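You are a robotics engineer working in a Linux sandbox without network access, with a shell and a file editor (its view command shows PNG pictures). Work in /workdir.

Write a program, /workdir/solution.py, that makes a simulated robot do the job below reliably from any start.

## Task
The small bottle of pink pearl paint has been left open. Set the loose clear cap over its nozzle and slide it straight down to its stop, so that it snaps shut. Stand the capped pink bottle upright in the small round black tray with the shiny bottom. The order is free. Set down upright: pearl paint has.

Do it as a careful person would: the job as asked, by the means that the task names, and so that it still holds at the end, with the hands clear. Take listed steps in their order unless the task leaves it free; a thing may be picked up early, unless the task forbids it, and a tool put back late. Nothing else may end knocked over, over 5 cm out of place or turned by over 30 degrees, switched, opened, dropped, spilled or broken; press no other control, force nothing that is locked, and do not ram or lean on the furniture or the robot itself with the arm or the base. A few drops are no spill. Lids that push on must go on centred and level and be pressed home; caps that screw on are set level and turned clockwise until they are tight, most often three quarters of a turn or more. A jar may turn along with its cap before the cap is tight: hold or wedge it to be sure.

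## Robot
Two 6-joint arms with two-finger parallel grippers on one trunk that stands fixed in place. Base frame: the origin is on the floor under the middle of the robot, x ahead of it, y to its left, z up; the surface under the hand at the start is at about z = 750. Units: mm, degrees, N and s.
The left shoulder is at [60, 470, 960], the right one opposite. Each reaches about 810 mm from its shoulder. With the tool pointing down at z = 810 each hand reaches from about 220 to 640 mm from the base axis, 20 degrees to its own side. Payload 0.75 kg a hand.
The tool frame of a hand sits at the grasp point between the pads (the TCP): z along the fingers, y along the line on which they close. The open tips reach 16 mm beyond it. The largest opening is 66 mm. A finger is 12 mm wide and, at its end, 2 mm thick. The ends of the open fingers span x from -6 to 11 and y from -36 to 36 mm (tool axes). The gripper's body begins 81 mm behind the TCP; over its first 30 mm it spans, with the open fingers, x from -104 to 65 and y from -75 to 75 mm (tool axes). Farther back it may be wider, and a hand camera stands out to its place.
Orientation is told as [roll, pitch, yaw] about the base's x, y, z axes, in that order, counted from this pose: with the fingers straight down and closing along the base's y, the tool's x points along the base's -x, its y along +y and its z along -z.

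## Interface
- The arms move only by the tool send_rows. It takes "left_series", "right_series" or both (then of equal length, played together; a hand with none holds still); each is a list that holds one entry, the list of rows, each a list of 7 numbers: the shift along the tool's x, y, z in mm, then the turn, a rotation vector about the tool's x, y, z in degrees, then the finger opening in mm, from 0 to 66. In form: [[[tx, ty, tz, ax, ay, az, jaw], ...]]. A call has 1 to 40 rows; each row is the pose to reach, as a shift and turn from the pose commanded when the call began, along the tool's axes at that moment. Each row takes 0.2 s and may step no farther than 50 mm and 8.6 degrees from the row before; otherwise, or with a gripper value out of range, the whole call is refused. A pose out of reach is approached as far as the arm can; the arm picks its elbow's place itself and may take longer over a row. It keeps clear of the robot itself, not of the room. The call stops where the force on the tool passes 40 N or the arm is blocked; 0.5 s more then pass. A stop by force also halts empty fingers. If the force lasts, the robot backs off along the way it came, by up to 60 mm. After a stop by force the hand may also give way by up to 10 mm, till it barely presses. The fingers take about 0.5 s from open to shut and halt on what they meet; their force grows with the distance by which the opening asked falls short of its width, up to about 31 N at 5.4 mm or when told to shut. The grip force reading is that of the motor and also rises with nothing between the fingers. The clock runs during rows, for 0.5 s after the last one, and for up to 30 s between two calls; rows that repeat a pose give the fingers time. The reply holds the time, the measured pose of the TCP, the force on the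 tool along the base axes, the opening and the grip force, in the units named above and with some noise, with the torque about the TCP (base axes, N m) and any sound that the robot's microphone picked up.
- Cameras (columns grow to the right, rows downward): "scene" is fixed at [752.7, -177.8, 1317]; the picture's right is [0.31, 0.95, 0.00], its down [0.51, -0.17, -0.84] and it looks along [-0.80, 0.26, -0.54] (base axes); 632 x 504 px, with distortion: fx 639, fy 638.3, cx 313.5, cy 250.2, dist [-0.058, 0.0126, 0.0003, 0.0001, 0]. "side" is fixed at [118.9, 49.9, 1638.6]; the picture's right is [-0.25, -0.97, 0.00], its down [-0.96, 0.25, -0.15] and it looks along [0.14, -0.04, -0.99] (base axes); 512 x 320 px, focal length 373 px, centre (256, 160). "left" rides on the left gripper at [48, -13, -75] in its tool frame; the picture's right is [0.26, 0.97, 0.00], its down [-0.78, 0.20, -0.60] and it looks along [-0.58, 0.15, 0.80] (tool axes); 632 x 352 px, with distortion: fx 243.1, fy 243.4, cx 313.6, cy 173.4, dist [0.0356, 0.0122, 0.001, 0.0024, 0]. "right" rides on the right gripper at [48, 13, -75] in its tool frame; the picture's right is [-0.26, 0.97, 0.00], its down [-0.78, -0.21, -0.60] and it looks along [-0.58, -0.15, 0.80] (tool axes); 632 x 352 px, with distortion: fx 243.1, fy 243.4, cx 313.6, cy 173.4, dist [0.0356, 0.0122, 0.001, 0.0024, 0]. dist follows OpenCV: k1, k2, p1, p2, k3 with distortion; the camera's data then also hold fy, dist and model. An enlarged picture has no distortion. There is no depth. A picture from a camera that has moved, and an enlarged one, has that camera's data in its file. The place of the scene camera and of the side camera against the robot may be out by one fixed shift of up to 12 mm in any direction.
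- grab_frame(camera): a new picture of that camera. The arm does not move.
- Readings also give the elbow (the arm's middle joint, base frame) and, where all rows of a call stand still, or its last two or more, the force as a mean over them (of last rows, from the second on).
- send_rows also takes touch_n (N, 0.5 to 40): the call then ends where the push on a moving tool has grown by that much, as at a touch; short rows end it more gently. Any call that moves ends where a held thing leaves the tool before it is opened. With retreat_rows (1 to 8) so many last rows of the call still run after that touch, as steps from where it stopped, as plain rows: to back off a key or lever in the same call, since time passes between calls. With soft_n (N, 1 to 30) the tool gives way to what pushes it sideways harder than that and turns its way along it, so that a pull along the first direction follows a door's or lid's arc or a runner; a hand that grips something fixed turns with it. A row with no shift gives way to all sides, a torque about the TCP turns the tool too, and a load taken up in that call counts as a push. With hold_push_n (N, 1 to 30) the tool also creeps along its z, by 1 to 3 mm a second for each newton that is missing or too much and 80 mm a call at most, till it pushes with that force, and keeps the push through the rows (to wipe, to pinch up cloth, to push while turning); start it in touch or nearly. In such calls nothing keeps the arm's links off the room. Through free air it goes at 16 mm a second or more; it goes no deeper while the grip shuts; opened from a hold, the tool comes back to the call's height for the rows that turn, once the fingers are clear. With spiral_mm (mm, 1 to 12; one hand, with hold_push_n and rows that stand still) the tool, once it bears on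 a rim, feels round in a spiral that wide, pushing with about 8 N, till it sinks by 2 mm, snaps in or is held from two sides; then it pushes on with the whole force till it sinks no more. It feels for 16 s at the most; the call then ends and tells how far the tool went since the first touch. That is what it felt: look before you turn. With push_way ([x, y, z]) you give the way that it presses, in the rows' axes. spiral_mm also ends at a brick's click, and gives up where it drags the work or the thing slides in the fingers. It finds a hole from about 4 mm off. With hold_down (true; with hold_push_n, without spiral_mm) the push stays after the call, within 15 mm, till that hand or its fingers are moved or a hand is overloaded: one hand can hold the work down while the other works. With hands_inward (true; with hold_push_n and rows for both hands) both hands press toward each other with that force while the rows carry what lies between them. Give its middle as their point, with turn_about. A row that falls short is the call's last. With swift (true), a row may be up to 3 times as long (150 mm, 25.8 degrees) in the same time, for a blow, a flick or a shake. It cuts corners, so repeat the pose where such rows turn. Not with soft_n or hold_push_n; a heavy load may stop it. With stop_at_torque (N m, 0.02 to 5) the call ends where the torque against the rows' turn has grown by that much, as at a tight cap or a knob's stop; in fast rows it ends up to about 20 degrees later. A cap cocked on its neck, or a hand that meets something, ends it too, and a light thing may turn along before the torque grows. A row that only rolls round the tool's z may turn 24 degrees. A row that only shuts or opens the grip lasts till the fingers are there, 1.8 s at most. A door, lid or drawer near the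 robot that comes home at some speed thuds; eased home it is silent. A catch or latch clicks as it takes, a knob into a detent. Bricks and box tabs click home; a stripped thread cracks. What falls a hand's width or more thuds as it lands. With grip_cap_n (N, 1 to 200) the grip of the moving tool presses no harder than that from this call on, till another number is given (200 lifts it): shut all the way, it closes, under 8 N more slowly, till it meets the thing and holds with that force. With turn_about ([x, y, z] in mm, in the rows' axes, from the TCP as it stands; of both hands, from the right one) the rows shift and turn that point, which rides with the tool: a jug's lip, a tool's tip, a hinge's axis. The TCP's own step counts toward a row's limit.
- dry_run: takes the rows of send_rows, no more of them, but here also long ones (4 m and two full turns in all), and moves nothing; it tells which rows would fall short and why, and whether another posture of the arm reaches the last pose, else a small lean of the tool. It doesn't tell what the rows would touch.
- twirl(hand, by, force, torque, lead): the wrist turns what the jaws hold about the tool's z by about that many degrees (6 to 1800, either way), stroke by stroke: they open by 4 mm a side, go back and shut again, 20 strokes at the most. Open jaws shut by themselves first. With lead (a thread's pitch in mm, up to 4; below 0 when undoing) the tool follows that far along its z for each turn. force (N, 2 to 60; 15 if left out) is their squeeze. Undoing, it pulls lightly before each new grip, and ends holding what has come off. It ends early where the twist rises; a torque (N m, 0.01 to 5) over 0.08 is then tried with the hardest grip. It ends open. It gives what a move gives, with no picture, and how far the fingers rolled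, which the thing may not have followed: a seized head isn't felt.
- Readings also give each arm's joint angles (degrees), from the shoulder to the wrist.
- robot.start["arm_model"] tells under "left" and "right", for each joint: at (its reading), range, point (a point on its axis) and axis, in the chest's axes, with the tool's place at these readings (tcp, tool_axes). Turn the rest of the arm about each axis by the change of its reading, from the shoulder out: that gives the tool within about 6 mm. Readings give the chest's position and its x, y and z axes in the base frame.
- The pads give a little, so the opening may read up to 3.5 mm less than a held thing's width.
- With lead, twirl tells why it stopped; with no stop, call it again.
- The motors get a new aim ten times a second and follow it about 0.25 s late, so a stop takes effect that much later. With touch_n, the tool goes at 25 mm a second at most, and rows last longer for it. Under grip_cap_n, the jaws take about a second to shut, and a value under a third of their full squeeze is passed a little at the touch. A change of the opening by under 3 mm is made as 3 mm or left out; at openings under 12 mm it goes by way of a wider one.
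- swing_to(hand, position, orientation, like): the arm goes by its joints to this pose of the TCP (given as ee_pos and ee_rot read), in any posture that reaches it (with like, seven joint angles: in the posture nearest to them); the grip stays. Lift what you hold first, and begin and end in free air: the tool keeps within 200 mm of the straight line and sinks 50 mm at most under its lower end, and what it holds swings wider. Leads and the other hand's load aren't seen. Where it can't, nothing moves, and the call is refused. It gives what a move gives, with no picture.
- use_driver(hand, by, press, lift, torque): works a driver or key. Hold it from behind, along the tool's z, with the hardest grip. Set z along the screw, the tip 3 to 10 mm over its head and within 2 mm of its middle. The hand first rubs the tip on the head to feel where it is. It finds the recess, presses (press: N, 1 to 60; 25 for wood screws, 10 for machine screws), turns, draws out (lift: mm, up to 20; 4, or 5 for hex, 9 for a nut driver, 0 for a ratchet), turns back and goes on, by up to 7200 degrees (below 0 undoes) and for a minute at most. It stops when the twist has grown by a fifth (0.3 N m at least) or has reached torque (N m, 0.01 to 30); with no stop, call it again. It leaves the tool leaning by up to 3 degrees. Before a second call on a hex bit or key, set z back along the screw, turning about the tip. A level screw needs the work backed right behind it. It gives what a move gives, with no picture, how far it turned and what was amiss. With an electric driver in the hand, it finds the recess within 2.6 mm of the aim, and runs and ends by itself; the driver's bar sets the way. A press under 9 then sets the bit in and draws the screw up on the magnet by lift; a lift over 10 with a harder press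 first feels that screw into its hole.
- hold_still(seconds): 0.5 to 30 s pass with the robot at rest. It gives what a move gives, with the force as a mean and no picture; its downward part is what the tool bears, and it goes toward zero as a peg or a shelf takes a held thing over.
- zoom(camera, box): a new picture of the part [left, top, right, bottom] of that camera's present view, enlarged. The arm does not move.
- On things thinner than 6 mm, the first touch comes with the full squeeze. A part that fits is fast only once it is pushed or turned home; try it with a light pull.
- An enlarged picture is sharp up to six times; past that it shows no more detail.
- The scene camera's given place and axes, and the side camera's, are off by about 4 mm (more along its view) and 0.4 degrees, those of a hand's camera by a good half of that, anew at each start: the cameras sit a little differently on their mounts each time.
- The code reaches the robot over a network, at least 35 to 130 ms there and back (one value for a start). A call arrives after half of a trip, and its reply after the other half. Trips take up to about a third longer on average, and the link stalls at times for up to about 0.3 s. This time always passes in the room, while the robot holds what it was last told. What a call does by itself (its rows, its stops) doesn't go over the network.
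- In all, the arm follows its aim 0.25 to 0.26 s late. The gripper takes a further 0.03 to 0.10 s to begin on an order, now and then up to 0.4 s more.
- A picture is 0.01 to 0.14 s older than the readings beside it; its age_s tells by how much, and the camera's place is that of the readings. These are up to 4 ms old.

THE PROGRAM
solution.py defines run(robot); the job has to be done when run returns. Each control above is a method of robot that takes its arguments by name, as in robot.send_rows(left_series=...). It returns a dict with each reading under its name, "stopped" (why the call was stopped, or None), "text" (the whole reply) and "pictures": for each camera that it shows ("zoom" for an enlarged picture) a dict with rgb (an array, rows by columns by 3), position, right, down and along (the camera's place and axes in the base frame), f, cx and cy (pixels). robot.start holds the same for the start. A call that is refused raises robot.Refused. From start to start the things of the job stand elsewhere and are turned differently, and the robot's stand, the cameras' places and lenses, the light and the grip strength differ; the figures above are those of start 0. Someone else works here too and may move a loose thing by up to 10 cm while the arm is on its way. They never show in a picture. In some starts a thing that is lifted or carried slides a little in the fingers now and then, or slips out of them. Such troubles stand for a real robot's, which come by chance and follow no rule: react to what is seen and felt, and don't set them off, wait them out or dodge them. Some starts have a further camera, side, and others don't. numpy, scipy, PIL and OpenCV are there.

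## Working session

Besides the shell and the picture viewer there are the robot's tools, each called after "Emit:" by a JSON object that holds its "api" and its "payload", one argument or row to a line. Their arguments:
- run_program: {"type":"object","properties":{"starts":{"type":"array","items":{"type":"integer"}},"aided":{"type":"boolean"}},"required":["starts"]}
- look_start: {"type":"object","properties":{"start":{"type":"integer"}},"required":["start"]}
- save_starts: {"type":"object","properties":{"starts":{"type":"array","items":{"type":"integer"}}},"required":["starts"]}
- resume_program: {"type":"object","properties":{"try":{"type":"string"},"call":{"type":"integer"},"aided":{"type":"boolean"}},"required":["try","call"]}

Start 0 reads:
t: 0.0
left_ee_pos: [319.4, 152.2, 1025.8]
left_ee_rot: [0.5, 0.5, -0.1]
left_wrist_force: [0.3, -0.1, 0.4]
left_ft_torque: [0.04, 0.09, -0.01]
left_opening: 66.0
left_finger_force: 0.0
left_joint angles: [50.7, 10.5, 0.0, 83.1, 0.1, 87.1, 50.5]
left_elbow: [131.8, 382.1, 1243.8]
right_ee_pos: [367.2, -200.0, 1009.4]
right_ee_rot: [-0.5, 0.5, 0.1]
right_wrist_force: [0.3, 0.2, 0.7]
right_ft_torque: [-0.03, -0.01, -0.03]
right_opening: 66.0
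right_finger_force: 0.0
right_joint angles: [41.3, 10.5, 0.0, 86.1, 0.0, 84.1, 41.2]
right_elbow: [145.0, -395.1, 1243.9]
chest position: [0.0, 0.0, 960.1]
chest axes: [[1.0, -0.0002, 0.0], [0.0002, 1.0, 0.0], [0.0, 0.0, 1.0]]
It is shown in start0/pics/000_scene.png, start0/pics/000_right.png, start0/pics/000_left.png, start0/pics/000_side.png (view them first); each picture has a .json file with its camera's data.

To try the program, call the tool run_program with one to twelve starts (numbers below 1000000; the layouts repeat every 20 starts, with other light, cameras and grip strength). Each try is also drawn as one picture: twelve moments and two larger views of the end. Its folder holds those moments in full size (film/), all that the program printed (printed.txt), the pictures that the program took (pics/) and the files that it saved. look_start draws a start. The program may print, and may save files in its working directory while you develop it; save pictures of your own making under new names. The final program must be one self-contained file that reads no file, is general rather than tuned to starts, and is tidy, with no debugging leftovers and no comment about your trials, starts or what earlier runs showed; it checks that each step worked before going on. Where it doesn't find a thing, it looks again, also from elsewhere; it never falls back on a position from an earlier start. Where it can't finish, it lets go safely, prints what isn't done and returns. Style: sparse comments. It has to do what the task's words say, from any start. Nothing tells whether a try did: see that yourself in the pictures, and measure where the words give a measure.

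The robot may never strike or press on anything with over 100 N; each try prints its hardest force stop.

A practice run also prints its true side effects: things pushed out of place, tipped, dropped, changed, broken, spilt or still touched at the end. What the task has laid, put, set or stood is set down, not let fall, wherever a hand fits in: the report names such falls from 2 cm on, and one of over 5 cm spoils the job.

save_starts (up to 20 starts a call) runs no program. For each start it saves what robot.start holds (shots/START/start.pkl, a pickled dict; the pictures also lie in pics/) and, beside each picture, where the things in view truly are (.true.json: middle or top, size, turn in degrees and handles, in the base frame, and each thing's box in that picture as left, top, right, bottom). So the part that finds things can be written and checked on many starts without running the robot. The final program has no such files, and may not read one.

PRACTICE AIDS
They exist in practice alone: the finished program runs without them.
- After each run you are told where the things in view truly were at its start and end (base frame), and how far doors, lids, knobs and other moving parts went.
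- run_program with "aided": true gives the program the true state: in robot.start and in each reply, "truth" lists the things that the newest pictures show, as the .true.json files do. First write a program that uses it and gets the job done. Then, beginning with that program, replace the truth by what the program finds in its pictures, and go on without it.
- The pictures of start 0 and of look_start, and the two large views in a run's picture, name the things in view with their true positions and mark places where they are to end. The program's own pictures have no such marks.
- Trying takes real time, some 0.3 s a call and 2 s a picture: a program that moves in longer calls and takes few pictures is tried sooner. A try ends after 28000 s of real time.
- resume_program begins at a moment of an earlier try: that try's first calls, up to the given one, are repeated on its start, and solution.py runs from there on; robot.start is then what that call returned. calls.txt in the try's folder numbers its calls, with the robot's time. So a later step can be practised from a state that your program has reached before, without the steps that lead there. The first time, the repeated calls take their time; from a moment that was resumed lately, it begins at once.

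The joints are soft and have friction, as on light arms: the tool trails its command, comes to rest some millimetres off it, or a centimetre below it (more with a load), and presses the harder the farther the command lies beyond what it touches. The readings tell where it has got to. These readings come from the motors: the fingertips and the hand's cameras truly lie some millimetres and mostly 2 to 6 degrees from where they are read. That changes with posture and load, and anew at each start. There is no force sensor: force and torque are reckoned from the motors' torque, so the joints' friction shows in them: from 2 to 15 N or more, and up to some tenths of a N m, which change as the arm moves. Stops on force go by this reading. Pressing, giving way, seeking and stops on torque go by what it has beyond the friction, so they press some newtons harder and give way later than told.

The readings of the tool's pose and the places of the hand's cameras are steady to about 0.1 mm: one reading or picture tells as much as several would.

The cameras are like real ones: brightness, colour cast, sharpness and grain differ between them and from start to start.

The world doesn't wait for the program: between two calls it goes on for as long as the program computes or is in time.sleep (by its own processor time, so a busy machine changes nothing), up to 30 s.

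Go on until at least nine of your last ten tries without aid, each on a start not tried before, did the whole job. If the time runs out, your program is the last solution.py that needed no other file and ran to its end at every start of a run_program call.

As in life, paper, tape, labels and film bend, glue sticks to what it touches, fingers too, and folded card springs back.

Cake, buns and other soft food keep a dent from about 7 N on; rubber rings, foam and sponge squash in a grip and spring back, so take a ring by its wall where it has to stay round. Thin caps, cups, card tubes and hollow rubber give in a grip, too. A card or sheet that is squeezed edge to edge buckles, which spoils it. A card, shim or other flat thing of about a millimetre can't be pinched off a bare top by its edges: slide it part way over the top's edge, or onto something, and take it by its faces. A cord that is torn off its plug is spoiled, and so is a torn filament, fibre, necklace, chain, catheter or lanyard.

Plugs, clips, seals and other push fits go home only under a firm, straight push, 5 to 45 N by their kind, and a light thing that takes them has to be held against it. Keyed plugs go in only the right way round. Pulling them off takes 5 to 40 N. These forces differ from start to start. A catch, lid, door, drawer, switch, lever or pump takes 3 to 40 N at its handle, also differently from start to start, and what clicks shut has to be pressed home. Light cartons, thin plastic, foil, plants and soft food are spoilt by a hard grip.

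```bash
cd /workdir; ls -laR . | head -50; cat start0/pics/*.json; nproc; python3 -c "import cv2, scipy, numpy, sys; print(cv2.__version__, scipy.__version__, numpy.__version__, sys.version)"
```

```text
.:
total 16
drwxr-xr-x  4 agent agent 4096 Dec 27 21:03 .
drwxr-xr-x 22 root  root  4096 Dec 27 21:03 ..
drwxr-xr-x  2 agent agent 4096 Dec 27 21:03 pics
drwxr-xr-x  3 agent agent 4096 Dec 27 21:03 start0

./pics:
total 8
drwxr-xr-x 2 agent agent 4096 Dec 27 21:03 .
drwxr-xr-x 4 agent agent 4096 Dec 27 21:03 ..

./start0:
total 12
drwxr-xr-x 3 agent agent 4096 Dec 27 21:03 .
drwxr-xr-x 4 agent agent 4096 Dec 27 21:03 ..
drwxr-xr-x 2 agent agent 4096 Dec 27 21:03 pics

./start0/pics:
total 1312
drwxr-xr-x 2 agent agent   4096 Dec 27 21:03 .
drwxr-xr-x 3 agent agent   4096 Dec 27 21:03 ..
-rw-r--r-- 1 agent agent    271 Jan  1  1970 000_left.json
-rw-r--r-- 1 agent agent 298549 Jan  1  1970 000_left.png
-rw-r--r-- 1 agent agent    275 Jan  1  1970 000_right.json
-rw-r--r-- 1 agent agent 337125 Jan  1  1970 000_right.png
-rw-r--r-- 1 agent agent    272 Jan  1  1970 000_scene.json
-rw-r--r-- 1 agent agent 409311 Jan  1  1970 000_scene.png
-rw-r--r-- 1 agent agent    194 Jan  1  1970 000_side.json
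-rw-r--r-- 1 agent agent 267299 Jan  1  1970 000_side.png
{"position": [272.9, 139.2, 1102.5], "right": [-0.2537, 0.9673, 0.011], "down": [0.7814, 0.1982, 0.5917], "along": [0.5701, 0.1587, -0.8061], "f": 243.1, "cx": 313.6, "cy": 173.4, "fy": 243.4, "dist": [0.0356, 0.0122, 0.001, 0.0024, 0], "model": "radial", "age_s": 0.033}{"position": [319.1, -186.9, 1084.5], "right": [0.2547, 0.9669, -0.0106], "down": [0.7814, -0.1993, 0.5912], "along": [0.5697, -0.1589, -0.8064], "f": 243.1, "cx": 313.6, "cy": 173.4, "fy": 243.4, "dist": [0.0356, 0.0122, 0.001, 0.0024, 0], "model": "radial", "age_s": 0.043}{"position": [752.7, -177.8, 1317.0], "right": [0.313, 0.9497, 0.0], "down": [0.5117, -0.1686, -0.8425], "along": [-0.8001, 0.2637, -0.5387], "f": 639.0, "cx": 313.5, "cy": 250.2, "fy": 638.3, "dist": [-0.058, 0.0126, 0.0003, 0.0001, 0], "model": "radial", "age_s": 0.023}{"position": [118.9, 49.9, 1638.6], "right": [-0.248, -0.9688, 0.0], "down": [-0.9579, 0.2453, -0.1491], "along": [0.1444, -0.037, -0.9888], "f": 373.2, "cx": 256.0, "cy": 160.0, "age_s": 0.028}2
4.12.0 1.16.1 2.3.5 3.13.15 (main, Aug  5 2026, 12:25:43) [GCC 15.3.0]
```

View /workdir/start0/pics/000_scene.png

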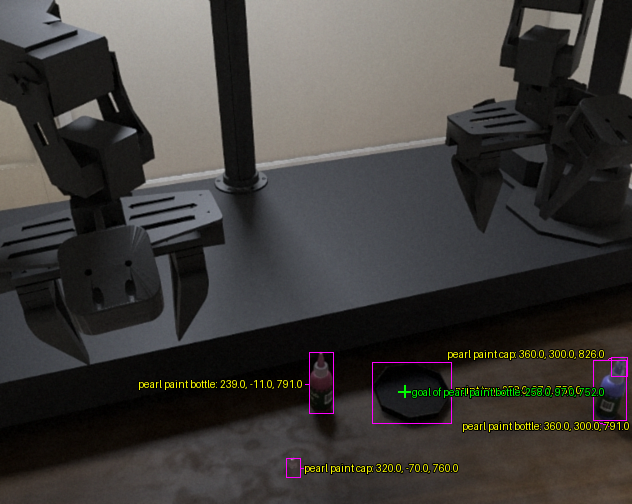

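View /workdir/start0/pics/000_right.png

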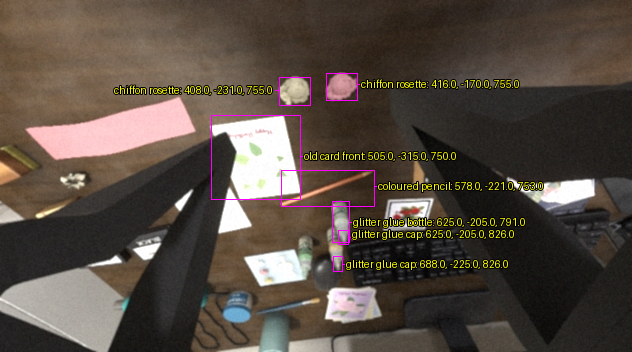

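View /workdir/start0/pics/000_left.png

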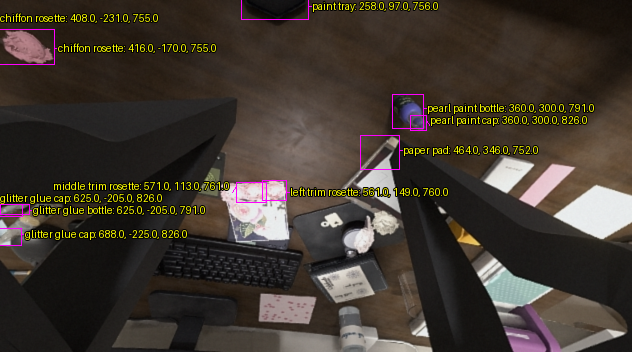

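View /workdir/start0/pics/000_side.png

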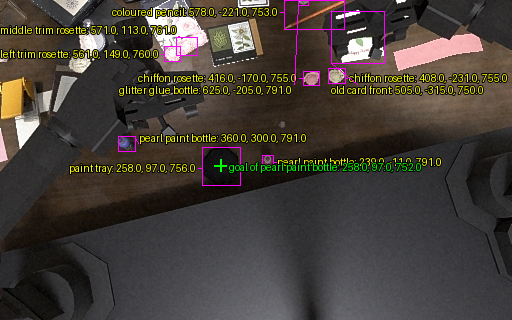

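Emit:
{"api": "save_starts", "payload": {
  "starts": [0,1,2,3,4,5,6,7,8,9,10,11,12,13,14,15,16,17,18,19]
}}

```text
shots/0: start.pkl, pics/000_scene.true.json, pics/000_right.true.json, pics/000_left.true.json, pics/000_side.true.json
shots/1: start.pkl, pics/000_scene.true.json, pics/000_right.true.json, pics/000_left.true.json, pics/000_side.true.json
shots/2: start.pkl, pics/000_scene.true.json, pics/000_right.true.json, pics/000_left.true.json, pics/000_side.true.json
shots/3: start.pkl, pics/000_scene.true.json, pics/000_right.true.json, pics/000_left.true.json, pics/000_side.true.json
shots/4: start.pkl, pics/000_scene.true.json, pics/000_right.true.json, pics/000_left.true.json, pics/000_side.true.json
shots/5: start.pkl, pics/000_scene.true.json, pics/000_right.true.json, pics/000_left.true.json, pics/000_side.true.json
shots/6: start.pkl, pics/000_scene.true.json, pics/000_right.true.json, pics/000_left.true.json, pics/000_side.true.json
shots/7: start.pkl, pics/000_scene.true.json, pics/000_right.true.json, pics/000_left.true.json, pics/000_side.true.json
shots/8: start.pkl, pics/000_scene.true.json, pics/000_right.true.json, pics/000_left.true.json, pics/000_side.true.json
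shots/9: start.pkl, pics/000_scene.true.json, pics/000_right.true.json, pics/000_left.true.json, pics/000_side.true.json
shots/10: start.pkl, pics/000_scene.true.json, pics/000_right.true.json, pics/000_left.true.json, pics/000_side.true.json
shots/11: start.pkl, pics/000_scene.true.json, pics/000_right.true.json, pics/000_left.true.json, pics/000_side.true.json
shots/12: start.pkl, pics/000_scene.true.json, pics/000_right.true.json, pics/000_left.true.json, pics/000_side.true.json
shots/13: start.pkl, pics/000_scene.true.json, pics/000_right.true.json, pics/000_left.true.json, pics/000_side.true.json
shots/14: start.pkl, pics/000_scene.true.json, pics/000_right.true.json, pics/000_left.true.json, pics/000_side.true.json
shots/15: start.pkl, pics/000_scene.true.json, pics/000_right.true.json, pics/000_left.true.json, pics/000_side.true.json
shots/16: start.pkl, pics/000_scene.true.json, pics/000_right.true.json, pics/000_left.true.json, pics/000_side.true.json
shots/17: start.pkl, pics/000_scene.true.json, pics/000_right.true.json, pics/000_left.true.json, pics/000_side.true.json
shots/18: start.pkl, pics/000_scene.true.json, pics/000_right.true.json, pics/000_left.true.json, pics/000_side.true.json
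shots/19: start.pkl, pics/000_scene.true.json, pics/000_right.true.json, pics/000_left.true.json, pics/000_side.true.json
```

```bash
cd /workdir; ls shots/0 shots/0/pics; python3 -c "
import pickle, json, numpy as np
s=pickle.load(open('shots/0/start.pkl','rb'))
for k,v in s.items():
    if k=='pictures':
        for c,p in v.items(): print(c,{a:(b.shape if hasattr(b,'shape') else b) for a,b in p.items()})
    else: print(k,':',v)
"; for f in shots/0/pics/*.true.json; do echo $f; cat $f; echo; done
```

```text
shots/0:
pics
start.pkl

shots/0/pics:
000_left.json
000_left.png
000_left.true.json
000_right.json
000_right.png
000_right.true.json
000_scene.json
000_scene.png
000_scene.true.json
000_side.json
000_side.png
000_side.true.json
stopped : None
text : t: 0.0
left_ee_pos: [319.4, 152.2, 1025.8]
left_ee_rot: [0.5, 0.5, -0.1]
left_wrist_force: [0.3, -0.1, 0.4]
left_ft_torque: [0.04, 0.09, -0.01]
left_opening: 66.0
left_finger_force: 0.0
left_joint angles: [50.7, 10.5, 0.0, 83.1, 0.1, 87.1, 50.5]
left_elbow: [131.8, 382.1, 1243.8]
right_ee_pos: [367.2, -200.0, 1009.4]
right_ee_rot: [-0.5, 0.5, 0.1]
right_wrist_force: [0.3, 0.2, 0.7]
right_ft_torque: [-0.03, -0.01, -0.03]
right_opening: 66.0
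right_finger_force: 0.0
right_joint angles: [41.3, 10.5, 0.0, 86.1, 0.0, 84.1, 41.2]
right_elbow: [145.0, -395.1, 1243.9]
chest position: [0.0, 0.0, 960.1]
chest axes: [[1.0, -0.0002, 0.0], [0.0002, 1.0, 0.0], [0.0, 0.0, 1.0]]
t : 0.0
left_ee_pos : [319.4, 152.2, 1025.8]
left_ee_rot : [0.5, 0.5, -0.1]
left_wrist_force : [0.3, -0.1, 0.4]
left_ft_torque : [0.04, 0.09, -0.01]
left_opening : 66.0
left_finger_force : 0.0
left_joint angles : [50.7, 10.5, 0.0, 83.1, 0.1, 87.1, 50.5]
left_elbow : [131.8, 382.1, 1243.8]
right_ee_pos : [367.2, -200.0, 1009.4]
right_ee_rot : [-0.5, 0.5, 0.1]
right_wrist_force : [0.3, 0.2, 0.7]
right_ft_torque : [-0.03, -0.01, -0.03]
right_opening : 66.0
right_finger_force : 0.0
right_joint angles : [41.3, 10.5, 0.0, 86.1, 0.0, 84.1, 41.2]
right_elbow : [145.0, -395.1, 1243.9]
chest position : [0.0, 0.0, 960.1]
chest axes : [[1.0, -0.0002, 0.0], [0.0002, 1.0, 0.0], [0.0, 0.0, 1.0]]
scene {'position': (3,), 'right': (3,), 'down': (3,), 'along': (3,), 'f': 639.0, 'cx': 313.5, 'cy': 250.2, 'fy': 638.3, 'dist': (5,), 'model': 'radial', 'age_s': 0.023, 'rgb': (504, 632, 3)}
right {'position': (3,), 'right': (3,), 'down': (3,), 'along': (3,), 'f': 243.1, 'cx': 313.6, 'cy': 173.4, 'fy': 243.4, 'dist': (5,), 'model': 'radial', 'age_s': 0.043, 'rgb': (352, 632, 3)}
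left {'position': (3,), 'right': (3,), 'down': (3,), 'along': (3,), 'f': 243.1, 'cx': 313.6, 'cy': 173.4, 'fy': 243.4, 'dist': (5,), 'model': 'radial', 'age_s': 0.033, 'rgb': (352, 632, 3)}
side {'position': (3,), 'right': (3,), 'down': (3,), 'along': (3,), 'f': 373.2, 'cx': 256.0, 'cy': 160.0, 'age_s': 0.028, 'rgb': (320, 512, 3)}
arm_model : {'left': {'at': [50.73, 10.51, 0.0, 83.07, 0.1, 87.14, 50.55], 'range': [[-175.0, 175.0], [-104.0, 70.0], [0.0, 0.0], [2.0, 178.0], [-175.0, 175.0], [-105.0, 126.0], [-175.0, 175.0]], 'point': [[60.0, 470.0, -48.0], [60.0, 470.0, 0.0], [60.0, 470.0, 0.0], [131.7, 382.3, 284.1], [258.1, 227.8, 271.6], [321.2, 150.5, 265.4], [320.3, 151.4, 160.6]], 'axis': [[0.0, 0.0, -1.0], [0.7741, 0.633, 0.0], [0.0, 0.0, 0.0], [0.7741, 0.633, 0.0], [-0.6318, 0.7726, 0.0625], [0.774, 0.6331, -0.0017], [0.0093, -0.0087, 0.9999]], 'slides': [False, False, False, False, False, False, False], 'tcp': [319.5, 152.3, 65.6], 'tool_axes': [[-1.0, 0.0022, 0.0085], [0.0023, 1.0, 0.0086], [-0.0085, 0.0087, -0.9999]]}, 'right': {'at': [41.32, 10.54, 0.0, 86.12, -0.02, 84.07, 41.2], 'range': [[-175.0, 175.0], [-104.0, 70.0], [0.0, 0.0], [2.0, 178.0], [-175.0, 175.0], [-105.0, 126.0], [-175.0, 175.0]], 'point': [[60.0, -470.0, -48.1], [60.0, -470.0, 0.0], [60.0, -470.0, 0.0], [145.2, -395.1, 284.0], [294.4, -263.9, 260.8], [369.0, -198.3, 249.2], [368.0, -199.3, 144.5]], 'axis': [[0.0, 0.0, 1.0], [-0.6603, 0.751, 0.0], [0.0, 0.0, 0.0], [-0.6603, 0.751, 0.0], [0.7459, 0.6559, -0.116], [-0.6604, 0.7509, -0.0004], [-0.0093, -0.0087, -0.9999]], 'slides': [False, False, False, False, False, False, False], 'tcp': [367.2, -200.1, 49.5], 'tool_axes': [[-1.0, -0.0014, 0.0085], [-0.0015, 1.0, -0.0087], [-0.0085, -0.0087, -0.9999]]}}
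shots/0/pics/000_left.true.json
{"time_s": 0.0, "things": [{"name": "pearl paint bottle", "centre": [239.0, -11.0, 791.0], "size": [25.0, 25.0, 82.0], "yaw": -10.0, "tilt": 0, "foot_top_z": [750.0, 832.0]}, {"name": "paint tray", "top": [258.0, 97.0, 752.0], "size": [68.0, 68.0], "yaw": -97.0}, {"name": "pearl paint cap", "centre": [360.0, 300.0, 826.0], "size": [14.0, 12.0, 21.0], "yaw": -90.0, "tilt": 0, "foot_top_z": [815.0, 836.0], "box": [410, 115, 426, 130]}, {"name": "chiffon rosette", "centre": [408.0, -231.0, 755.0], "corners": [[422.0, -243.0, 756.0], [418.0, -217.0, 753.0], [396.0, -218.0, 753.0], [401.0, -248.0, 756.0]], "top_z": 764.0, "box": [-39, 11, -22, 39]}, {"name": "chiffon rosette", "centre": [416.0, -170.0, 755.0], "corners": [[432.0, -170.0, 753.0], [415.0, -151.0, 755.0], [402.0, -175.0, 753.0], [421.0, -189.0, 753.0]], "top_z": 763.0, "box": [-1, 29, 54, 64]}, {"name": "paint tray", "centre": [258.0, 97.0, 756.0], "size": [87.0, 87.0, 12.0], "yaw": -97.0, "tilt": 0, "foot_top_z": [750.0, 762.0], "box": [241, -7, 308, 19]}, {"name": "pearl paint cap", "centre": [320.0, -70.0, 760.0], "size": [14.0, 12.0, 21.0], "yaw": -90.0, "tilt": 0, "foot_top_z": [750.0, 771.0]}, {"name": "pearl paint bottle", "centre": [360.0, 300.0, 791.0], "size": [25.0, 25.0, 82.0], "yaw": -90.0, "tilt": 0, "foot_top_z": [750.0, 832.0], "box": [392, 94, 423, 128]}, {"name": "old card front", "centre": [505.0, -315.0, 750.0], "size": [108.0, 140.0, 0.0], "yaw": -94.0, "tilt": 0, "foot_top_z": [750.0, 750.0]}, {"name": "glitter glue cap", "centre": [625.0, -205.0, 826.0], "size": [14.0, 12.0, 21.0], "yaw": -102.0, "tilt": 0, "foot_top_z": [815.0, 836.0], "box": [-5, 204, 22, 216]}, {"name": "coloured pencil", "centre": [578.0, -221.0, 753.0], "size": [8.0, 7.0, 170.0], "yaw":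 -168.0, "tilt": 90, "foot_top_z": [748.0, 758.0]}, {"name": "glitter glue bottle", "centre": [625.0, -205.0, 791.0], "size": [25.0, 25.0, 82.0], "yaw": -102.0, "tilt": 0, "foot_top_z": [750.0, 832.0], "box": [0, 204, 29, 214]}, {"name": "left trim rosette", "centre": [561.0, 149.0, 760.0], "corners": [[578.0, 153.0, 759.0], [556.0, 167.0, 757.0], [546.0, 143.0, 761.0], [573.0, 136.0, 760.0]], "top_z": 768.0, "box": [262, 180, 286, 200]}, {"name": "paper pad", "centre": [464.0, 346.0, 752.0], "size": [105.0, 75.0, 5.0], "yaw": -110.0, "tilt": 0, "foot_top_z": [750.0, 755.0], "box": [360, 135, 399, 169]}, {"name": "middle trim rosette", "centre": [571.0, 113.0, 761.0], "corners": [[590.0, 101.0, 763.0], [580.0, 131.0, 757.0], [555.0, 124.0, 759.0], [566.0, 93.0, 758.0]], "top_z": 769.0, "box": [236, 182, 266, 202]}, {"name": "glitter glue cap", "centre": [688.0, -225.0, 826.0], "size": [14.0, 12.0, 21.0], "yaw": -102.0, "tilt": 0, "foot_top_z": [815.0, 836.0], "box": [-3, 228, 21, 245]}]}
shots/0/pics/000_right.true.json
{"time_s": 0.0, "things": [{"name": "pearl paint bottle", "centre": [239.0, -11.0, 791.0], "size": [25.0, 25.0, 82.0], "yaw": -10.0, "tilt": 0, "foot_top_z": [750.0, 832.0]}, {"name": "paint tray", "top": [258.0, 97.0, 752.0], "size": [68.0, 68.0], "yaw": -97.0}, {"name": "pearl paint cap", "centre": [360.0, 300.0, 826.0], "size": [14.0, 12.0, 21.0], "yaw": -90.0, "tilt": 0, "foot_top_z": [815.0, 836.0]}, {"name": "chiffon rosette", "centre": [408.0, -231.0, 755.0], "corners": [[422.0, -243.0, 756.0], [418.0, -217.0, 753.0], [396.0, -218.0, 753.0], [401.0, -248.0, 756.0]], "top_z": 764.0, "box": [279, 77, 310, 105]}, {"name": "chiffon rosette", "centre": [416.0, -170.0, 755.0], "corners": [[432.0, -170.0, 753.0], [415.0, -151.0, 755.0], [402.0, -175.0, 753.0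], [421.0, -189.0, 753.0]], "top_z": 763.0, "box": [326, 73, 357, 100]}, {"name": "paint tray", "centre": [258.0, 97.0, 756.0], "size": [87.0, 87.0, 12.0], "yaw": -97.0, "tilt": 0, "foot_top_z": [750.0, 762.0]}, {"name": "pearl paint cap", "centre": [320.0, -70.0, 760.0], "size": [14.0, 12.0, 21.0], "yaw": -90.0, "tilt": 0, "foot_top_z": [750.0, 771.0]}, {"name": "pearl paint bottle", "centre": [360.0, 300.0, 791.0], "size": [25.0, 25.0, 82.0], "yaw": -90.0, "tilt": 0, "foot_top_z": [750.0, 832.0]}, {"name": "old card front", "centre": [505.0, -315.0, 750.0], "size": [108.0, 140.0, 0.0], "yaw": -94.0, "tilt": 0, "foot_top_z": [750.0, 750.0], "box": [211, 115, 300, 199]}, {"name": "glitter glue cap", "centre": [625.0, -205.0, 826.0], "size": [14.0, 12.0, 21.0], "yaw": -102.0, "tilt": 0, "foot_top_z": [815.0, 836.0], "box": [338, 230, 348, 244]}, {"name": "coloured pencil", "centre": [578.0, -221.0, 753.0], "size": [8.0, 7.0, 170.0], "yaw": -168.0, "tilt": 90, "foot_top_z": [748.0, 758.0], "box": [281, 170, 374, 206]}, {"name": "glitter glue bottle", "centre": [625.0, -205.0, 791.0], "size": [25.0, 25.0, 82.0], "yaw": -102.0, "tilt": 0, "foot_top_z": [750.0, 832.0], "box": [332, 201, 349, 242]}, {"name": "left trim rosette", "centre": [561.0, 149.0, 760.0], "corners": [[578.0, 153.0, 759.0], [556.0, 167.0, 757.0], [546.0, 143.0, 761.0], [573.0, 136.0, 760.0]], "top_z": 768.0}, {"name": "paper pad", "centre": [464.0, 346.0, 752.0], "size": [105.0, 75.0, 5.0], "yaw": -110.0, "tilt": 0, "foot_top_z": [750.0, 755.0]}, {"name": "middle trim rosette", "centre": [571.0, 113.0, 761.0], "corners": [[590.0, 101.0, 763.0], [580.0, 131.0, 757.0], [555.0, 124.0, 759.0], [566.0, 93.0, 758.0]], "top_z": 769.0}, {"name": "glitter glue cap", "centre": [688.0, -225.0, 826.0], "size": [14.0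, 12.0, 21.0], "yaw": -102.0, "tilt": 0, "foot_top_z": [815.0, 836.0], "box": [333, 256, 342, 271]}]}
shots/0/pics/000_scene.true.json
{"time_s": 0.0, "things": [{"name": "pearl paint bottle", "centre": [239.0, -11.0, 791.0], "size": [25.0, 25.0, 82.0], "yaw": -10.0, "tilt": 0, "foot_top_z": [750.0, 832.0], "box": [309, 352, 333, 413]}, {"name": "paint tray", "top": [258.0, 97.0, 752.0], "size": [68.0, 68.0], "yaw": -97.0}, {"name": "pearl paint cap", "centre": [360.0, 300.0, 826.0], "size": [14.0, 12.0, 21.0], "yaw": -90.0, "tilt": 0, "foot_top_z": [815.0, 836.0], "box": [611, 357, 627, 376]}, {"name": "chiffon rosette", "centre": [408.0, -231.0, 755.0], "corners": [[422.0, -243.0, 756.0], [418.0, -217.0, 753.0], [396.0, -218.0, 753.0], [401.0, -248.0, 756.0]], "top_z": 764.0}, {"name": "chiffon rosette", "centre": [416.0, -170.0, 755.0], "corners": [[432.0, -170.0, 753.0], [415.0, -151.0, 755.0], [402.0, -175.0, 753.0], [421.0, -189.0, 753.0]], "top_z": 763.0}, {"name": "paint tray", "centre": [258.0, 97.0, 756.0], "size": [87.0, 87.0, 12.0], "yaw": -97.0, "tilt": 0, "foot_top_z": [750.0, 762.0], "box": [372, 362, 451, 423]}, {"name": "pearl paint cap", "centre": [320.0, -70.0, 760.0], "size": [14.0, 12.0, 21.0], "yaw": -90.0, "tilt": 0, "foot_top_z": [750.0, 771.0], "box": [286, 458, 300, 477]}, {"name": "pearl paint bottle", "centre": [360.0, 300.0, 791.0], "size": [25.0, 25.0, 82.0], "yaw": -90.0, "tilt": 0, "foot_top_z": [750.0, 832.0], "box": [593, 360, 626, 420]}, {"name": "old card front", "centre": [505.0, -315.0, 750.0], "size": [108.0, 140.0, 0.0], "yaw": -94.0, "tilt": 0, "foot_top_z": [750.0, 750.0]}, {"name": "glitter glue cap", "centre": [625.0, -205.0, 826.0], "size": [14.0, 12.0, 21.0], "yaw": -102.0, "tilt": 0, "foot_top_z": [815.0, 836.0]}, {"name": "coloured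 pencil", "centre": [578.0, -221.0, 753.0], "size": [8.0, 7.0, 170.0], "yaw": -168.0, "tilt": 90, "foot_top_z": [748.0, 758.0]}, {"name": "glitter glue bottle", "centre": [625.0, -205.0, 791.0], "size": [25.0, 25.0, 82.0], "yaw": -102.0, "tilt": 0, "foot_top_z": [750.0, 832.0]}, {"name": "left trim rosette", "centre": [561.0, 149.0, 760.0], "corners": [[578.0, 153.0, 759.0], [556.0, 167.0, 757.0], [546.0, 143.0, 761.0], [573.0, 136.0, 760.0]], "top_z": 768.0}, {"name": "paper pad", "centre": [464.0, 346.0, 752.0], "size": [105.0, 75.0, 5.0], "yaw": -110.0, "tilt": 0, "foot_top_z": [750.0, 755.0]}, {"name": "middle trim rosette", "centre": [571.0, 113.0, 761.0], "corners": [[590.0, 101.0, 763.0], [580.0, 131.0, 757.0], [555.0, 124.0, 759.0], [566.0, 93.0, 758.0]], "top_z": 769.0}, {"name": "glitter glue cap", "centre": [688.0, -225.0, 826.0], "size": [14.0, 12.0, 21.0], "yaw": -102.0, "tilt": 0, "foot_top_z": [815.0, 836.0]}]}
shots/0/pics/000_side.true.json
{"time_s": 0.0, "things": [{"name": "pearl paint bottle", "centre": [239.0, -11.0, 791.0], "size": [25.0, 25.0, 82.0], "yaw": -10.0, "tilt": 0, "foot_top_z": [750.0, 832.0], "box": [262, 155, 273, 168]}, {"name": "paint tray", "top": [258.0, 97.0, 752.0], "size": [68.0, 68.0], "yaw": -97.0}, {"name": "pearl paint cap", "centre": [360.0, 300.0, 826.0], "size": [14.0, 12.0, 21.0], "yaw": -90.0, "tilt": 0, "foot_top_z": [815.0, 836.0]}, {"name": "chiffon rosette", "centre": [408.0, -231.0, 755.0], "corners": [[422.0, -243.0, 756.0], [418.0, -217.0, 753.0], [396.0, -218.0, 753.0], [401.0, -248.0, 756.0]], "top_z": 764.0, "box": [328, 68, 345, 83]}, {"name": "chiffon rosette", "centre": [416.0, -170.0, 755.0], "corners": [[432.0, -170.0, 753.0], [415.0, -151.0, 755.0], [402.0, -175.0, 753.0], [421.0, -189.0, 753.0]], "top_z":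 763.0, "box": [303, 71, 319, 85]}, {"name": "paint tray", "centre": [258.0, 97.0, 756.0], "size": [87.0, 87.0, 12.0], "yaw": -97.0, "tilt": 0, "foot_top_z": [750.0, 762.0], "box": [202, 147, 240, 185]}, {"name": "pearl paint cap", "centre": [320.0, -70.0, 760.0], "size": [14.0, 12.0, 21.0], "yaw": -90.0, "tilt": 0, "foot_top_z": [750.0, 771.0]}, {"name": "pearl paint bottle", "centre": [360.0, 300.0, 791.0], "size": [25.0, 25.0, 82.0], "yaw": -90.0, "tilt": 0, "foot_top_z": [750.0, 832.0], "box": [118, 136, 135, 151]}, {"name": "old card front", "centre": [505.0, -315.0, 750.0], "size": [108.0, 140.0, 0.0], "yaw": -94.0, "tilt": 0, "foot_top_z": [750.0, 750.0], "box": [331, 11, 384, 63]}, {"name": "glitter glue cap", "centre": [625.0, -205.0, 826.0], "size": [14.0, 12.0, 21.0], "yaw": -102.0, "tilt": 0, "foot_top_z": [815.0, 836.0]}, {"name": "coloured pencil", "centre": [578.0, -221.0, 753.0], "size": [8.0, 7.0, 170.0], "yaw": -168.0, "tilt": 90, "foot_top_z": [748.0, 758.0], "box": [284, 0, 344, 29]}, {"name": "glitter glue bottle", "centre": [625.0, -205.0, 791.0], "size": [25.0, 25.0, 82.0], "yaw": -102.0, "tilt": 0, "foot_top_z": [750.0, 832.0], "box": [298, 0, 308, 5]}, {"name": "left trim rosette", "centre": [561.0, 149.0, 760.0], "corners": [[578.0, 153.0, 759.0], [556.0, 167.0, 757.0], [546.0, 143.0, 761.0], [573.0, 136.0, 760.0]], "top_z": 768.0, "box": [164, 46, 180, 61]}, {"name": "paper pad", "centre": [464.0, 346.0, 752.0], "size": [105.0, 75.0, 5.0], "yaw": -110.0, "tilt": 0, "foot_top_z": [750.0, 755.0]}, {"name": "middle trim rosette", "centre": [571.0, 113.0, 761.0], "corners": [[590.0, 101.0, 763.0], [580.0, 131.0, 757.0], [555.0, 124.0, 759.0], [566.0, 93.0, 758.0]], "top_z": 769.0, "box": [176, 37, 197, 55]}, {"name": "glitter glue cap", "centre": [688.0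, -225.0, 826.0], "size": [14.0, 12.0, 21.0], "yaw": -102.0, "tilt": 0, "foot_top_z": [815.0, 836.0]}]}
```

```bash
cd /workdir; cat > tools_summary.py <<'E'
import pickle, json, numpy as np, sys, glob
from PIL import Image
for i in range(20):
    s=pickle.load(open(f'shots/{i}/start.pkl','rb'))
    t=json.load(open(f'shots/{i}/pics/000_scene.true.json'))['things']
    print(i,'L',s['left_ee_pos'],s['left_ee_rot'],'R',s['right_ee_pos'],s['right_ee_rot'],'chest',s['chest position'], 'cam',s['pictures']['scene']['position'], s['pictures']['scene']['along'], s['pictures']['scene']['f'],s['pictures']['left']['f'], list(s['pictures']))
    for x in t:
        if 'pearl' in x['name'] or 'tray' in x['name']:
            if 'centre' in x: print('     ',x['name'],x['centre'],x['size'],x['yaw'],x['tilt'],x.get('box'))
E
python3 tools_summary.py
python3 - <<'E'
from PIL import Image
for part in range(2):
    W=Image.new('RGB',(632*3,504*4))
    for k in range(10):
        i=part*10+k
        W.paste(Image.open(f'/workdir/shots/{i}/pics/000_scene.png'),((k%3)*632,(k//3)*504))
    W.save(f'/workdir/pics/scenes{part}.png')
E
```

```text
0 L [319.4, 152.2, 1025.8] [0.5, 0.5, -0.1] R [367.2, -200.0, 1009.4] [-0.5, 0.5, 0.1] chest [0.0, 0.0, 960.1] cam [ 752.7 -177.8 1317. ] [-0.8001  0.2637 -0.5387] 639.0 243.1 ['scene', 'right', 'left', 'side']
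      pearl paint bottle [239.0, -11.0, 791.0] [25.0, 25.0, 82.0] -10.0 0 [309, 352, 333, 413]
      pearl paint cap [360.0, 300.0, 826.0] [14.0, 12.0, 21.0] -90.0 0 [611, 357, 627, 376]
      paint tray [258.0, 97.0, 756.0] [87.0, 87.0, 12.0] -97.0 0 [372, 362, 451, 423]
      pearl paint cap [320.0, -70.0, 760.0] [14.0, 12.0, 21.0] -90.0 0 [286, 458, 300, 477]
      pearl paint bottle [360.0, 300.0, 791.0] [25.0, 25.0, 82.0] -90.0 0 [593, 360, 626, 420]
1 L [417.6, 233.9, 1009.6] [0.4, 0.5, -0.1] R [333.5, -119.3, 1037.6] [-0.5, 0.4, -0.1] chest [-0.1, 0.0, 960.1] cam [ 677.9  210.1 1503.6] [-0.5334 -0.271  -0.8013] 535.5 243.1 ['scene', 'right', 'left', 'side']
      pearl paint bottle [315.0, 58.0, 791.0] [25.0, 25.0, 82.0] -3.0 0 [326, 313, 344, 347]
      pearl paint cap [460.0, 300.0, 826.0] [14.0, 12.0, 21.0] -90.0 0 [459, 482, 472, 496]
      pearl paint bottle [460.0, 300.0, 791.0] [25.0, 25.0, 82.0] -90.0 0 [444, 483, 472, 509]
      paint tray [411.0, 186.0, 756.0] [87.0, 87.0, 12.0] -91.0 0 [355, 395, 423, 463]
      pearl paint cap [420.0, -70.0, 760.0] [14.0, 12.0, 21.0] -90.0 0 [225, 354, 234, 365]
2 L [263.6, 120.9, 1089.8] [0.6, 0.4, -0.1] R [323.7, -144.2, 1046.2] [-0.5, 0.4, 0.1] chest [0.2, -0.1, 960.0] cam [-112.9 -377.5 1437.1] [ 0.4628  0.5851 -0.6659] 639.0 243.1 ['scene', 'right', 'left', 'side']
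      pearl paint bottle [305.0, -38.0, 791.0] [25.0, 25.0, 82.0] -53.0 0 [385, 328, 407, 377]
      pearl paint cap [320.0, -120.0, 760.0] [14.0, 12.0, 21.0] -90.0 0 [442, 393, 454, 408]
      pearl paint cap [360.0, 250.0, 826.0] [14.0, 12.0, 21.0] -90.0 0 [290, 198, 300, 212]
      paint tray [286.0, 198.0, 756.0] [87.0, 87.0, 12.0] 91.0 0 [247, 253, 308, 298]
      pearl paint bottle [360.0, 250.0, 791.0] [25.0, 25.0, 82.0] -90.0 0 [287, 200, 304, 245]
3 L [348.5, 61.7, 981.7] [0.7, 0.5, -0.1] R [374.7, -273.4, 1066.5] [-0.4, 0.6, 0.1] chest [-0.1, 0.0, 959.9] cam [ 784.9  -48.7 1414.4] [-0.6933 -0.1052 -0.713 ] 590.8 243.1 ['scene', 'right', 'left', 'side']
      pearl paint bottle [385.0, -145.0, 791.0] [25.0, 25.0, 82.0] -87.0 0 [278, 346, 299, 392]
      paint tray [415.0, -29.0, 756.0] [87.0, 87.0, 12.0] 179.0 0 [342, 379, 416, 451]
      pearl paint cap [420.0, -120.0, 760.0] [14.0, 12.0, 21.0] -90.0 0 [299, 401, 310, 416]
      pearl paint bottle [460.0, 250.0, 791.0] [25.0, 25.0, 82.0] -90.0 0 [609, 451, 635, 491]
4 L [375.5, 184.2, 1018.0] [0.5, 0.6, -0.1] R [338.4, -104.7, 984.1] [-0.4, 0.2, 0.1] chest [-0.0, 0.0, 959.9] cam [ 659.2 -195.8 1418.7] [-0.6495  0.3253 -0.6873] 624.8 243.1 ['scene', 'right', 'left', 'side']
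      pearl paint bottle [237.0, 45.0, 791.0] [25.0, 25.0, 82.0] 125.0 0 [333, 325, 354, 374]
      pearl paint cap [360.0, 250.0, 826.0] [14.0, 12.0, 21.0] -90.0 0 [534, 335, 548, 352]
      pearl paint cap [320.0, -120.0, 760.0] [14.0, 12.0, 21.0] -90.0 0 [243, 461, 256, 477]
      pearl paint bottle [360.0, 250.0, 791.0] [25.0, 25.0, 82.0] -90.0 0 [518, 337, 548, 386]
      paint tray [263.0, 162.0, 756.0] [87.0, 87.0, 12.0] 19.0 0 [396, 319, 465, 374]
5 L [338.8, 104.0, 1041.6] [0.6, 0.4, -0.1] R [261.2, -126.1, 1095.1] [-0.6, 0.2, 0.1] chest [0.0, 0.2, 960.1] cam [ 654.7 -350.  1322.4] [-0.6009  0.517  -0.6096] 639.0 243.1 ['scene', 'right', 'left', 'side']
      pearl paint bottle [322.0, -58.0, 791.0] [25.0, 25.0, 82.0] -75.0 0 [301, 359, 325, 420]
      pearl paint cap [410.0, 250.0, 826.0] [14.0, 12.0, 21.0] -90.0 0 [546, 273, 559, 291]
      paint tray [319.0, 186.0, 756.0] [87.0, 87.0, 12.0] -58.0 0 [419, 282, 489, 336]
      pearl paint bottle [410.0, 250.0, 791.0] [25.0, 25.0, 82.0] -90.0 0 [531, 276, 559, 333]
      pearl paint cap [370.0, -120.0, 760.0] [14.0, 12.0, 21.0] -90.0 0 [290, 459, 304, 478]
6 L [351.2, 42.6, 981.4] [0.7, 0.5, -0.1] R [383.1, -338.2, 1100.4] [-0.3, 0.4, -0.1] chest [0.2, -0.1, 959.9] cam [ -10.3  326.3 1411.2] [ 0.4366 -0.6379 -0.6344] 604.8 243.1 ['scene', 'right', 'left', 'side']
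      pearl paint bottle [379.0, -130.0, 791.0] [25.0, 25.0, 82.0] 170.0 0 [261, 296, 280, 344]
      paint tray [385.0, 12.0, 756.0] [87.0, 87.0, 12.0] -94.0 0 [165, 369, 235, 431]
      pearl paint bottle [410.0, 200.0, 791.0] [25.0, 25.0, 82.0] -90.0 0 None
      pearl paint cap [370.0, -170.0, 760.0] [14.0, 12.0, 21.0] -90.0 0 [288, 313, 298, 327]
7 L [352.2, 35.6, 980.8] [0.8, 0.5, -0.1] R [330.8, -256.2, 1055.9] [-0.4, 0.5, 0.1] chest [0.0, -0.1, 959.9] cam [ 807.8  -88.9 1392.2] [-0.7394 -0.0373 -0.6722] 562.7 243.1 ['scene', 'right', 'left', 'side']
      pearl paint bottle [332.0, -155.0, 791.0] [25.0, 25.0, 82.0] -144.0 0 [274, 322, 294, 370]
      paint tray [402.0, 21.0, 756.0] [87.0, 87.0, 12.0] -24.0 0 [380, 377, 455, 445]
      pearl paint cap [410.0, 200.0, 826.0] [14.0, 12.0, 21.0] -90.0 0 [567, 384, 583, 400]
      pearl paint bottle [410.0, 200.0, 791.0] [25.0, 25.0, 82.0] -90.0 0 [548, 385, 580, 432]
      pearl paint cap [370.0, -170.0, 760.0] [14.0, 12.0, 21.0] -90.0 0 [265, 374, 276, 389]
8 L [353.5, 26.6, 1011.1] [0.7, 0.4, 0.0] R [409.3, -334.4, 1087.6] [-0.1, 0.6, 0.1] chest [0.1, -0.2, 960.0] cam [ 760.   104.4 1442.9] [-0.6581 -0.3105 -0.6859] 579.7 243.1 ['scene', 'right', 'left', 'side']
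      pearl paint bottle [274.0, -131.0, 791.0] [25.0, 25.0, 82.0] 14.0 0 [298, 302, 315, 345]
      paint tray [322.0, 66.0, 756.0] [87.0, 87.0, 12.0] 20.0 0 [392, 381, 459, 443]
      pearl paint cap [360.0, 250.0, 826.0] [14.0, 12.0, 21.0] -90.0 0 None
      pearl paint cap [320.0, -120.0, 760.0] [14.0, 12.0, 21.0] -90.0 0 [294, 356, 305, 369]
      pearl paint bottle [360.0, 250.0, 791.0] [25.0, 25.0, 82.0] -90.0 0 None
9 L [332.6, 120.9, 1054.6] [0.6, 0.5, -0.2] R [378.5, -178.0, 984.0] [-0.4, 0.4, 0.0] chest [0.0, -0.1, 960.1] cam [ -89.   461.9 1295.5] [ 0.4941 -0.7043 -0.5098] 636.5 243.1 ['scene', 'right', 'left', 'side']
      pearl paint bottle [360.0, -37.0, 791.0] [25.0, 25.0, 82.0] -49.0 0 [238, 290, 260, 347]
      pearl paint cap [370.0, -170.0, 760.0] [14.0, 12.0, 21.0] -90.0 0 [297, 282, 307, 296]
      pearl paint cap [410.0, 200.0, 826.0] [14.0, 12.0, 21.0] -90.0 0 [62, 375, 77, 396]
      pearl paint bottle [410.0, 200.0, 791.0] [25.0, 25.0, 82.0] -90.0 0 [61, 378, 92, 442]
      paint tray [389.0, 102.0, 756.0] [87.0, 87.0, 12.0] -54.0 0 [117, 361, 195, 418]
10 L [312.3, 168.5, 1108.2] [0.5, 0.3, 0.0] R [327.9, -134.2, 1023.9] [-0.5, 0.3, -0.1] chest [0.2, -0.1, 959.9] cam [-160.   368.5 1395.7] [ 0.6427 -0.4653 -0.6086] 639.0 243.1 ['scene', 'right', 'left', 'side']
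      pearl paint bottle [375.0, -5.0, 791.0] [25.0, 25.0, 82.0] -109.0 0 [294, 288, 313, 338]
      pearl paint cap [420.0, -70.0, 760.0] [14.0, 12.0, 21.0] -90.0 0 [317, 287, 326, 301]
      pearl paint cap [460.0, 300.0, 826.0] [14.0, 12.0, 21.0] -90.0 0 [53, 343, 67, 360]
      paint tray [392.0, 192.0, 756.0] [87.0, 87.0, 12.0] -18.0 0 [135, 354, 207, 415]
      pearl paint bottle [460.0, 300.0, 791.0] [25.0, 25.0, 82.0] -90.0 0 [54, 346, 83, 398]
11 L [285.8, 48.5, 1066.9] [0.5, 0.4, -0.2] R [351.1, -226.9, 1019.5] [-0.4, 0.5, 0.1] chest [0.1, -0.0, 960.0] cam [ 808.9  -60.9 1340.7] [-0.7923 -0.0352 -0.6092] 639.0 243.1 ['scene', 'right', 'left', 'side']
      pearl paint bottle [407.0, -114.0, 791.0] [25.0, 25.0, 82.0] 27.0 0 [267, 407, 293, 467]
      pearl paint cap [420.0, -170.0, 760.0] [14.0, 12.0, 21.0] -90.0 0 [220, 453, 234, 472]
      paint tray [325.0, 58.0, 756.0] [87.0, 87.0, 12.0] 176.0 0 [398, 366, 476, 433]
      pearl paint cap [460.0, 200.0, 826.0] [14.0, 12.0, 21.0] -90.0 0 [602, 461, 621, 483]
      pearl paint bottle [460.0, 200.0, 791.0] [25.0, 25.0, 82.0] -90.0 0 [579, 464, 619, 508]
12 L [330.8, 125.7, 982.6] [0.6, 0.5, 0.0] R [341.4, -91.8, 982.4] [-0.6, 0.5, 0.0] chest [-0.1, -0.0, 960.0] cam [ 712.1 -237.4 1432.2] [-0.6008  0.3073 -0.738 ] 568.2 243.1 ['scene', 'right', 'left', 'side']
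      pearl paint bottle [372.0, 33.0, 791.0] [25.0, 25.0, 82.0] -158.0 0 [370, 318, 392, 360]
      paint tray [328.0, 129.0, 756.0] [87.0, 87.0, 12.0] -179.0 0 [388, 277, 450, 331]
      pearl paint cap [470.0, -120.0, 760.0] [14.0, 12.0, 21.0] -90.0 0 [307, 455, 319, 469]
      pearl paint cap [510.0, 250.0, 826.0] [14.0, 12.0, 21.0] -90.0 0 [575, 331, 589, 346]
      pearl paint bottle [510.0, 250.0, 791.0] [25.0, 25.0, 82.0] -90.0 0 [556, 334, 587, 375]
13 L [363.9, 206.6, 1036.2] [0.5, 0.5, -0.1] R [333.5, -117.8, 983.7] [-0.5, 0.2, 0.1] chest [-0.1, 0.1, 960.0] cam [ 730.7   48.2 1378. ] [-0.7545  0.0015 -0.6563] 574.5 243.1 ['scene', 'right', 'left', 'side']
      pearl paint bottle [265.0, 7.0, 791.0] [25.0, 25.0, 82.0] 105.0 0 [279, 332, 300, 380]
      pearl paint cap [320.0, -70.0, 760.0] [14.0, 12.0, 21.0] -90.0 0 [222, 397, 234, 413]
      pearl paint cap [360.0, 300.0, 826.0] [14.0, 12.0, 21.0] -90.0 0 [534, 394, 549, 411]
      pearl paint bottle [360.0, 300.0, 791.0] [25.0, 25.0, 82.0] -90.0 0 [516, 396, 548, 445]
      paint tray [317.0, 139.0, 756.0] [87.0, 87.0, 12.0] 75.0 0 [356, 371, 429, 438]
14 L [319.8, 151.2, 1056.7] [0.4, 0.5, -0.1] R [303.8, -182.4, 1084.4] [-0.5, 0.3, 0.1] chest [0.0, -0.1, 959.9] cam [-113.2  395.2 1396.9] [ 0.4724 -0.5979 -0.6476] 632.6 243.1 ['scene', 'right', 'left', 'side']
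      pearl paint bottle [260.0, -41.0, 791.0] [25.0, 25.0, 82.0] -37.0 0 [286, 292, 306, 342]
      pearl paint cap [410.0, 300.0, 826.0] [14.0, 12.0, 21.0] -90.0 0 [-10, 402, 3, 420]
      paint tray [273.0, 85.0, 756.0] [87.0, 87.0, 12.0] 63.0 0 [187, 355, 262, 420]
      pearl paint bottle [410.0, 300.0, 791.0] [25.0, 25.0, 82.0] -90.0 0 [-10, 404, 26, 457]
      pearl paint cap [370.0, -70.0, 760.0] [14.0, 12.0, 21.0] -90.0 0 [246, 278, 256, 293]
15 L [309.6, 172.4, 1080.3] [0.5, 0.4, -0.1] R [388.9, -153.6, 982.8] [-0.5, 0.4, -0.1] chest [-0.0, 0.0, 960.1] cam [ 735.  -142.7 1418.8] [-0.6502  0.2626 -0.713 ] 639.0 243.1 ['scene', 'right', 'left', 'side']
      pearl paint bottle [380.0, -35.0, 791.0] [25.0, 25.0, 82.0] 88.0 0 [270, 395, 294, 444]
      pearl paint cap [420.0, -70.0, 760.0] [14.0, 12.0, 21.0] -90.0 0 [260, 466, 273, 482]
      pearl paint cap [460.0, 300.0, 826.0] [14.0, 12.0, 21.0] -90.0 0 [572, 351, 586, 368]
      paint tray [324.0, 185.0, 756.0] [87.0, 87.0, 12.0] -10.0 0 [391, 308, 464, 369]
      pearl paint bottle [460.0, 300.0, 791.0] [25.0, 25.0, 82.0] -90.0 0 [552, 353, 584, 402]
16 L [337.0, 108.1, 982.3] [0.6, 0.4, -0.1] R [310.4, -170.4, 1092.3] [-0.5, 0.3, 0.0] chest [0.0, 0.0, 959.9] cam [ 731.8  807.3 1468.5] [-0.4027 -0.7489 -0.5263] 639.0 243.1 ['scene', 'right', 'left', 'side']
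      pearl paint bottle [327.0, -37.0, 791.0] [25.0, 25.0, 82.0] -130.0 0 [281, 270, 296, 312]
      pearl paint cap [460.0, 250.0, 826.0] [14.0, 12.0, 21.0] -90.0 0 [289, 398, 300, 414]
      paint tray [443.0, 97.0, 756.0] [87.0, 87.0, 12.0] -137.0 0 [232, 349, 291, 393]
      pearl paint bottle [460.0, 250.0, 791.0] [25.0, 25.0, 82.0] -90.0 0 [286, 400, 304, 449]
      pearl paint cap [420.0, -120.0, 760.0] [14.0, 12.0, 21.0] -90.0 0 [220, 289, 229, 301]
17 L [281.2, 72.4, 1061.7] [0.6, 0.3, 0.0] R [317.1, -158.1, 1056.4] [-0.4, 0.3, 0.0] chest [0.0, -0.1, 959.9] cam [ 921.3  193.2 1674.9] [-0.6573 -0.2084 -0.7242] 639.0 243.1 ['scene', 'right', 'left', 'side']
      pearl paint bottle [341.0, -43.0, 791.0] [25.0, 25.0, 82.0] -166.0 0 [277, 329, 294, 364]
      pearl paint cap [370.0, -120.0, 760.0] [14.0, 12.0, 21.0] -90.0 0 [233, 353, 242, 365]
      paint tray [314.0, 105.0, 756.0] [87.0, 87.0, 12.0] 125.0 0 [346, 341, 402, 382]
      pearl paint cap [410.0, 250.0, 826.0] [14.0, 12.0, 21.0] -90.0 0 [451, 410, 462, 422]
      pearl paint bottle [410.0, 250.0, 791.0] [25.0, 25.0, 82.0] -90.0 0 [442, 411, 463, 446]
18 L [286.6, 47.0, 1047.8] [0.7, 0.3, -0.1] R [305.0, -179.8, 1071.3] [-0.5, 0.2, 0.1] chest [-0.1, 0.0, 959.9] cam [ 698.9  363.3 1296.9] [-0.6283 -0.5359 -0.564 ] 614.0 243.1 ['scene', 'right', 'left', 'side']
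      pearl paint bottle [375.0, -101.0, 791.0] [25.0, 25.0, 82.0] 126.0 0 [180, 311, 205, 368]
      pearl paint cap [410.0, 200.0, 826.0] [14.0, 12.0, 21.0] -90.0 0 [369, 471, 385, 494]
      paint tray [353.0, 93.0, 756.0] [87.0, 87.0, 12.0] 69.0 0 [282, 394, 367, 467]
      pearl paint cap [370.0, -170.0, 760.0] [14.0, 12.0, 21.0] -90.0 0 [157, 322, 169, 338]
      pearl paint bottle [410.0, 200.0, 791.0] [25.0, 25.0, 82.0] -90.0 0 [360, 474, 389, 510]
19 L [286.7, 46.1, 1067.1] [0.7, 0.5, -0.1] R [346.3, -235.2, 1083.4] [-0.4, 0.4, 0.1] chest [0.1, -0.0, 959.9] cam [ 743.9   28.3 1414.4] [-0.6823 -0.1799 -0.7086] 630.1 243.1 ['scene', 'right', 'left', 'side']
      pearl paint bottle [374.0, -112.0, 791.0] [25.0, 25.0, 82.0] 122.0 0 [267, 376, 291, 426]
      pearl paint cap [410.0, 200.0, 826.0] [14.0, 12.0, 21.0] -90.0 0 [561, 474, 579, 493]
      paint tray [336.0, 69.0, 756.0] [87.0, 87.0, 12.0] 15.0 0 [400, 387, 480, 458]
      pearl paint cap [370.0, -170.0, 760.0] [14.0, 12.0, 21.0] -90.0 0 [228, 391, 241, 407]
      pearl paint bottle [410.0, 200.0, 791.0] [25.0, 25.0, 82.0] -90.0 0 [539, 477, 577, 509]
```

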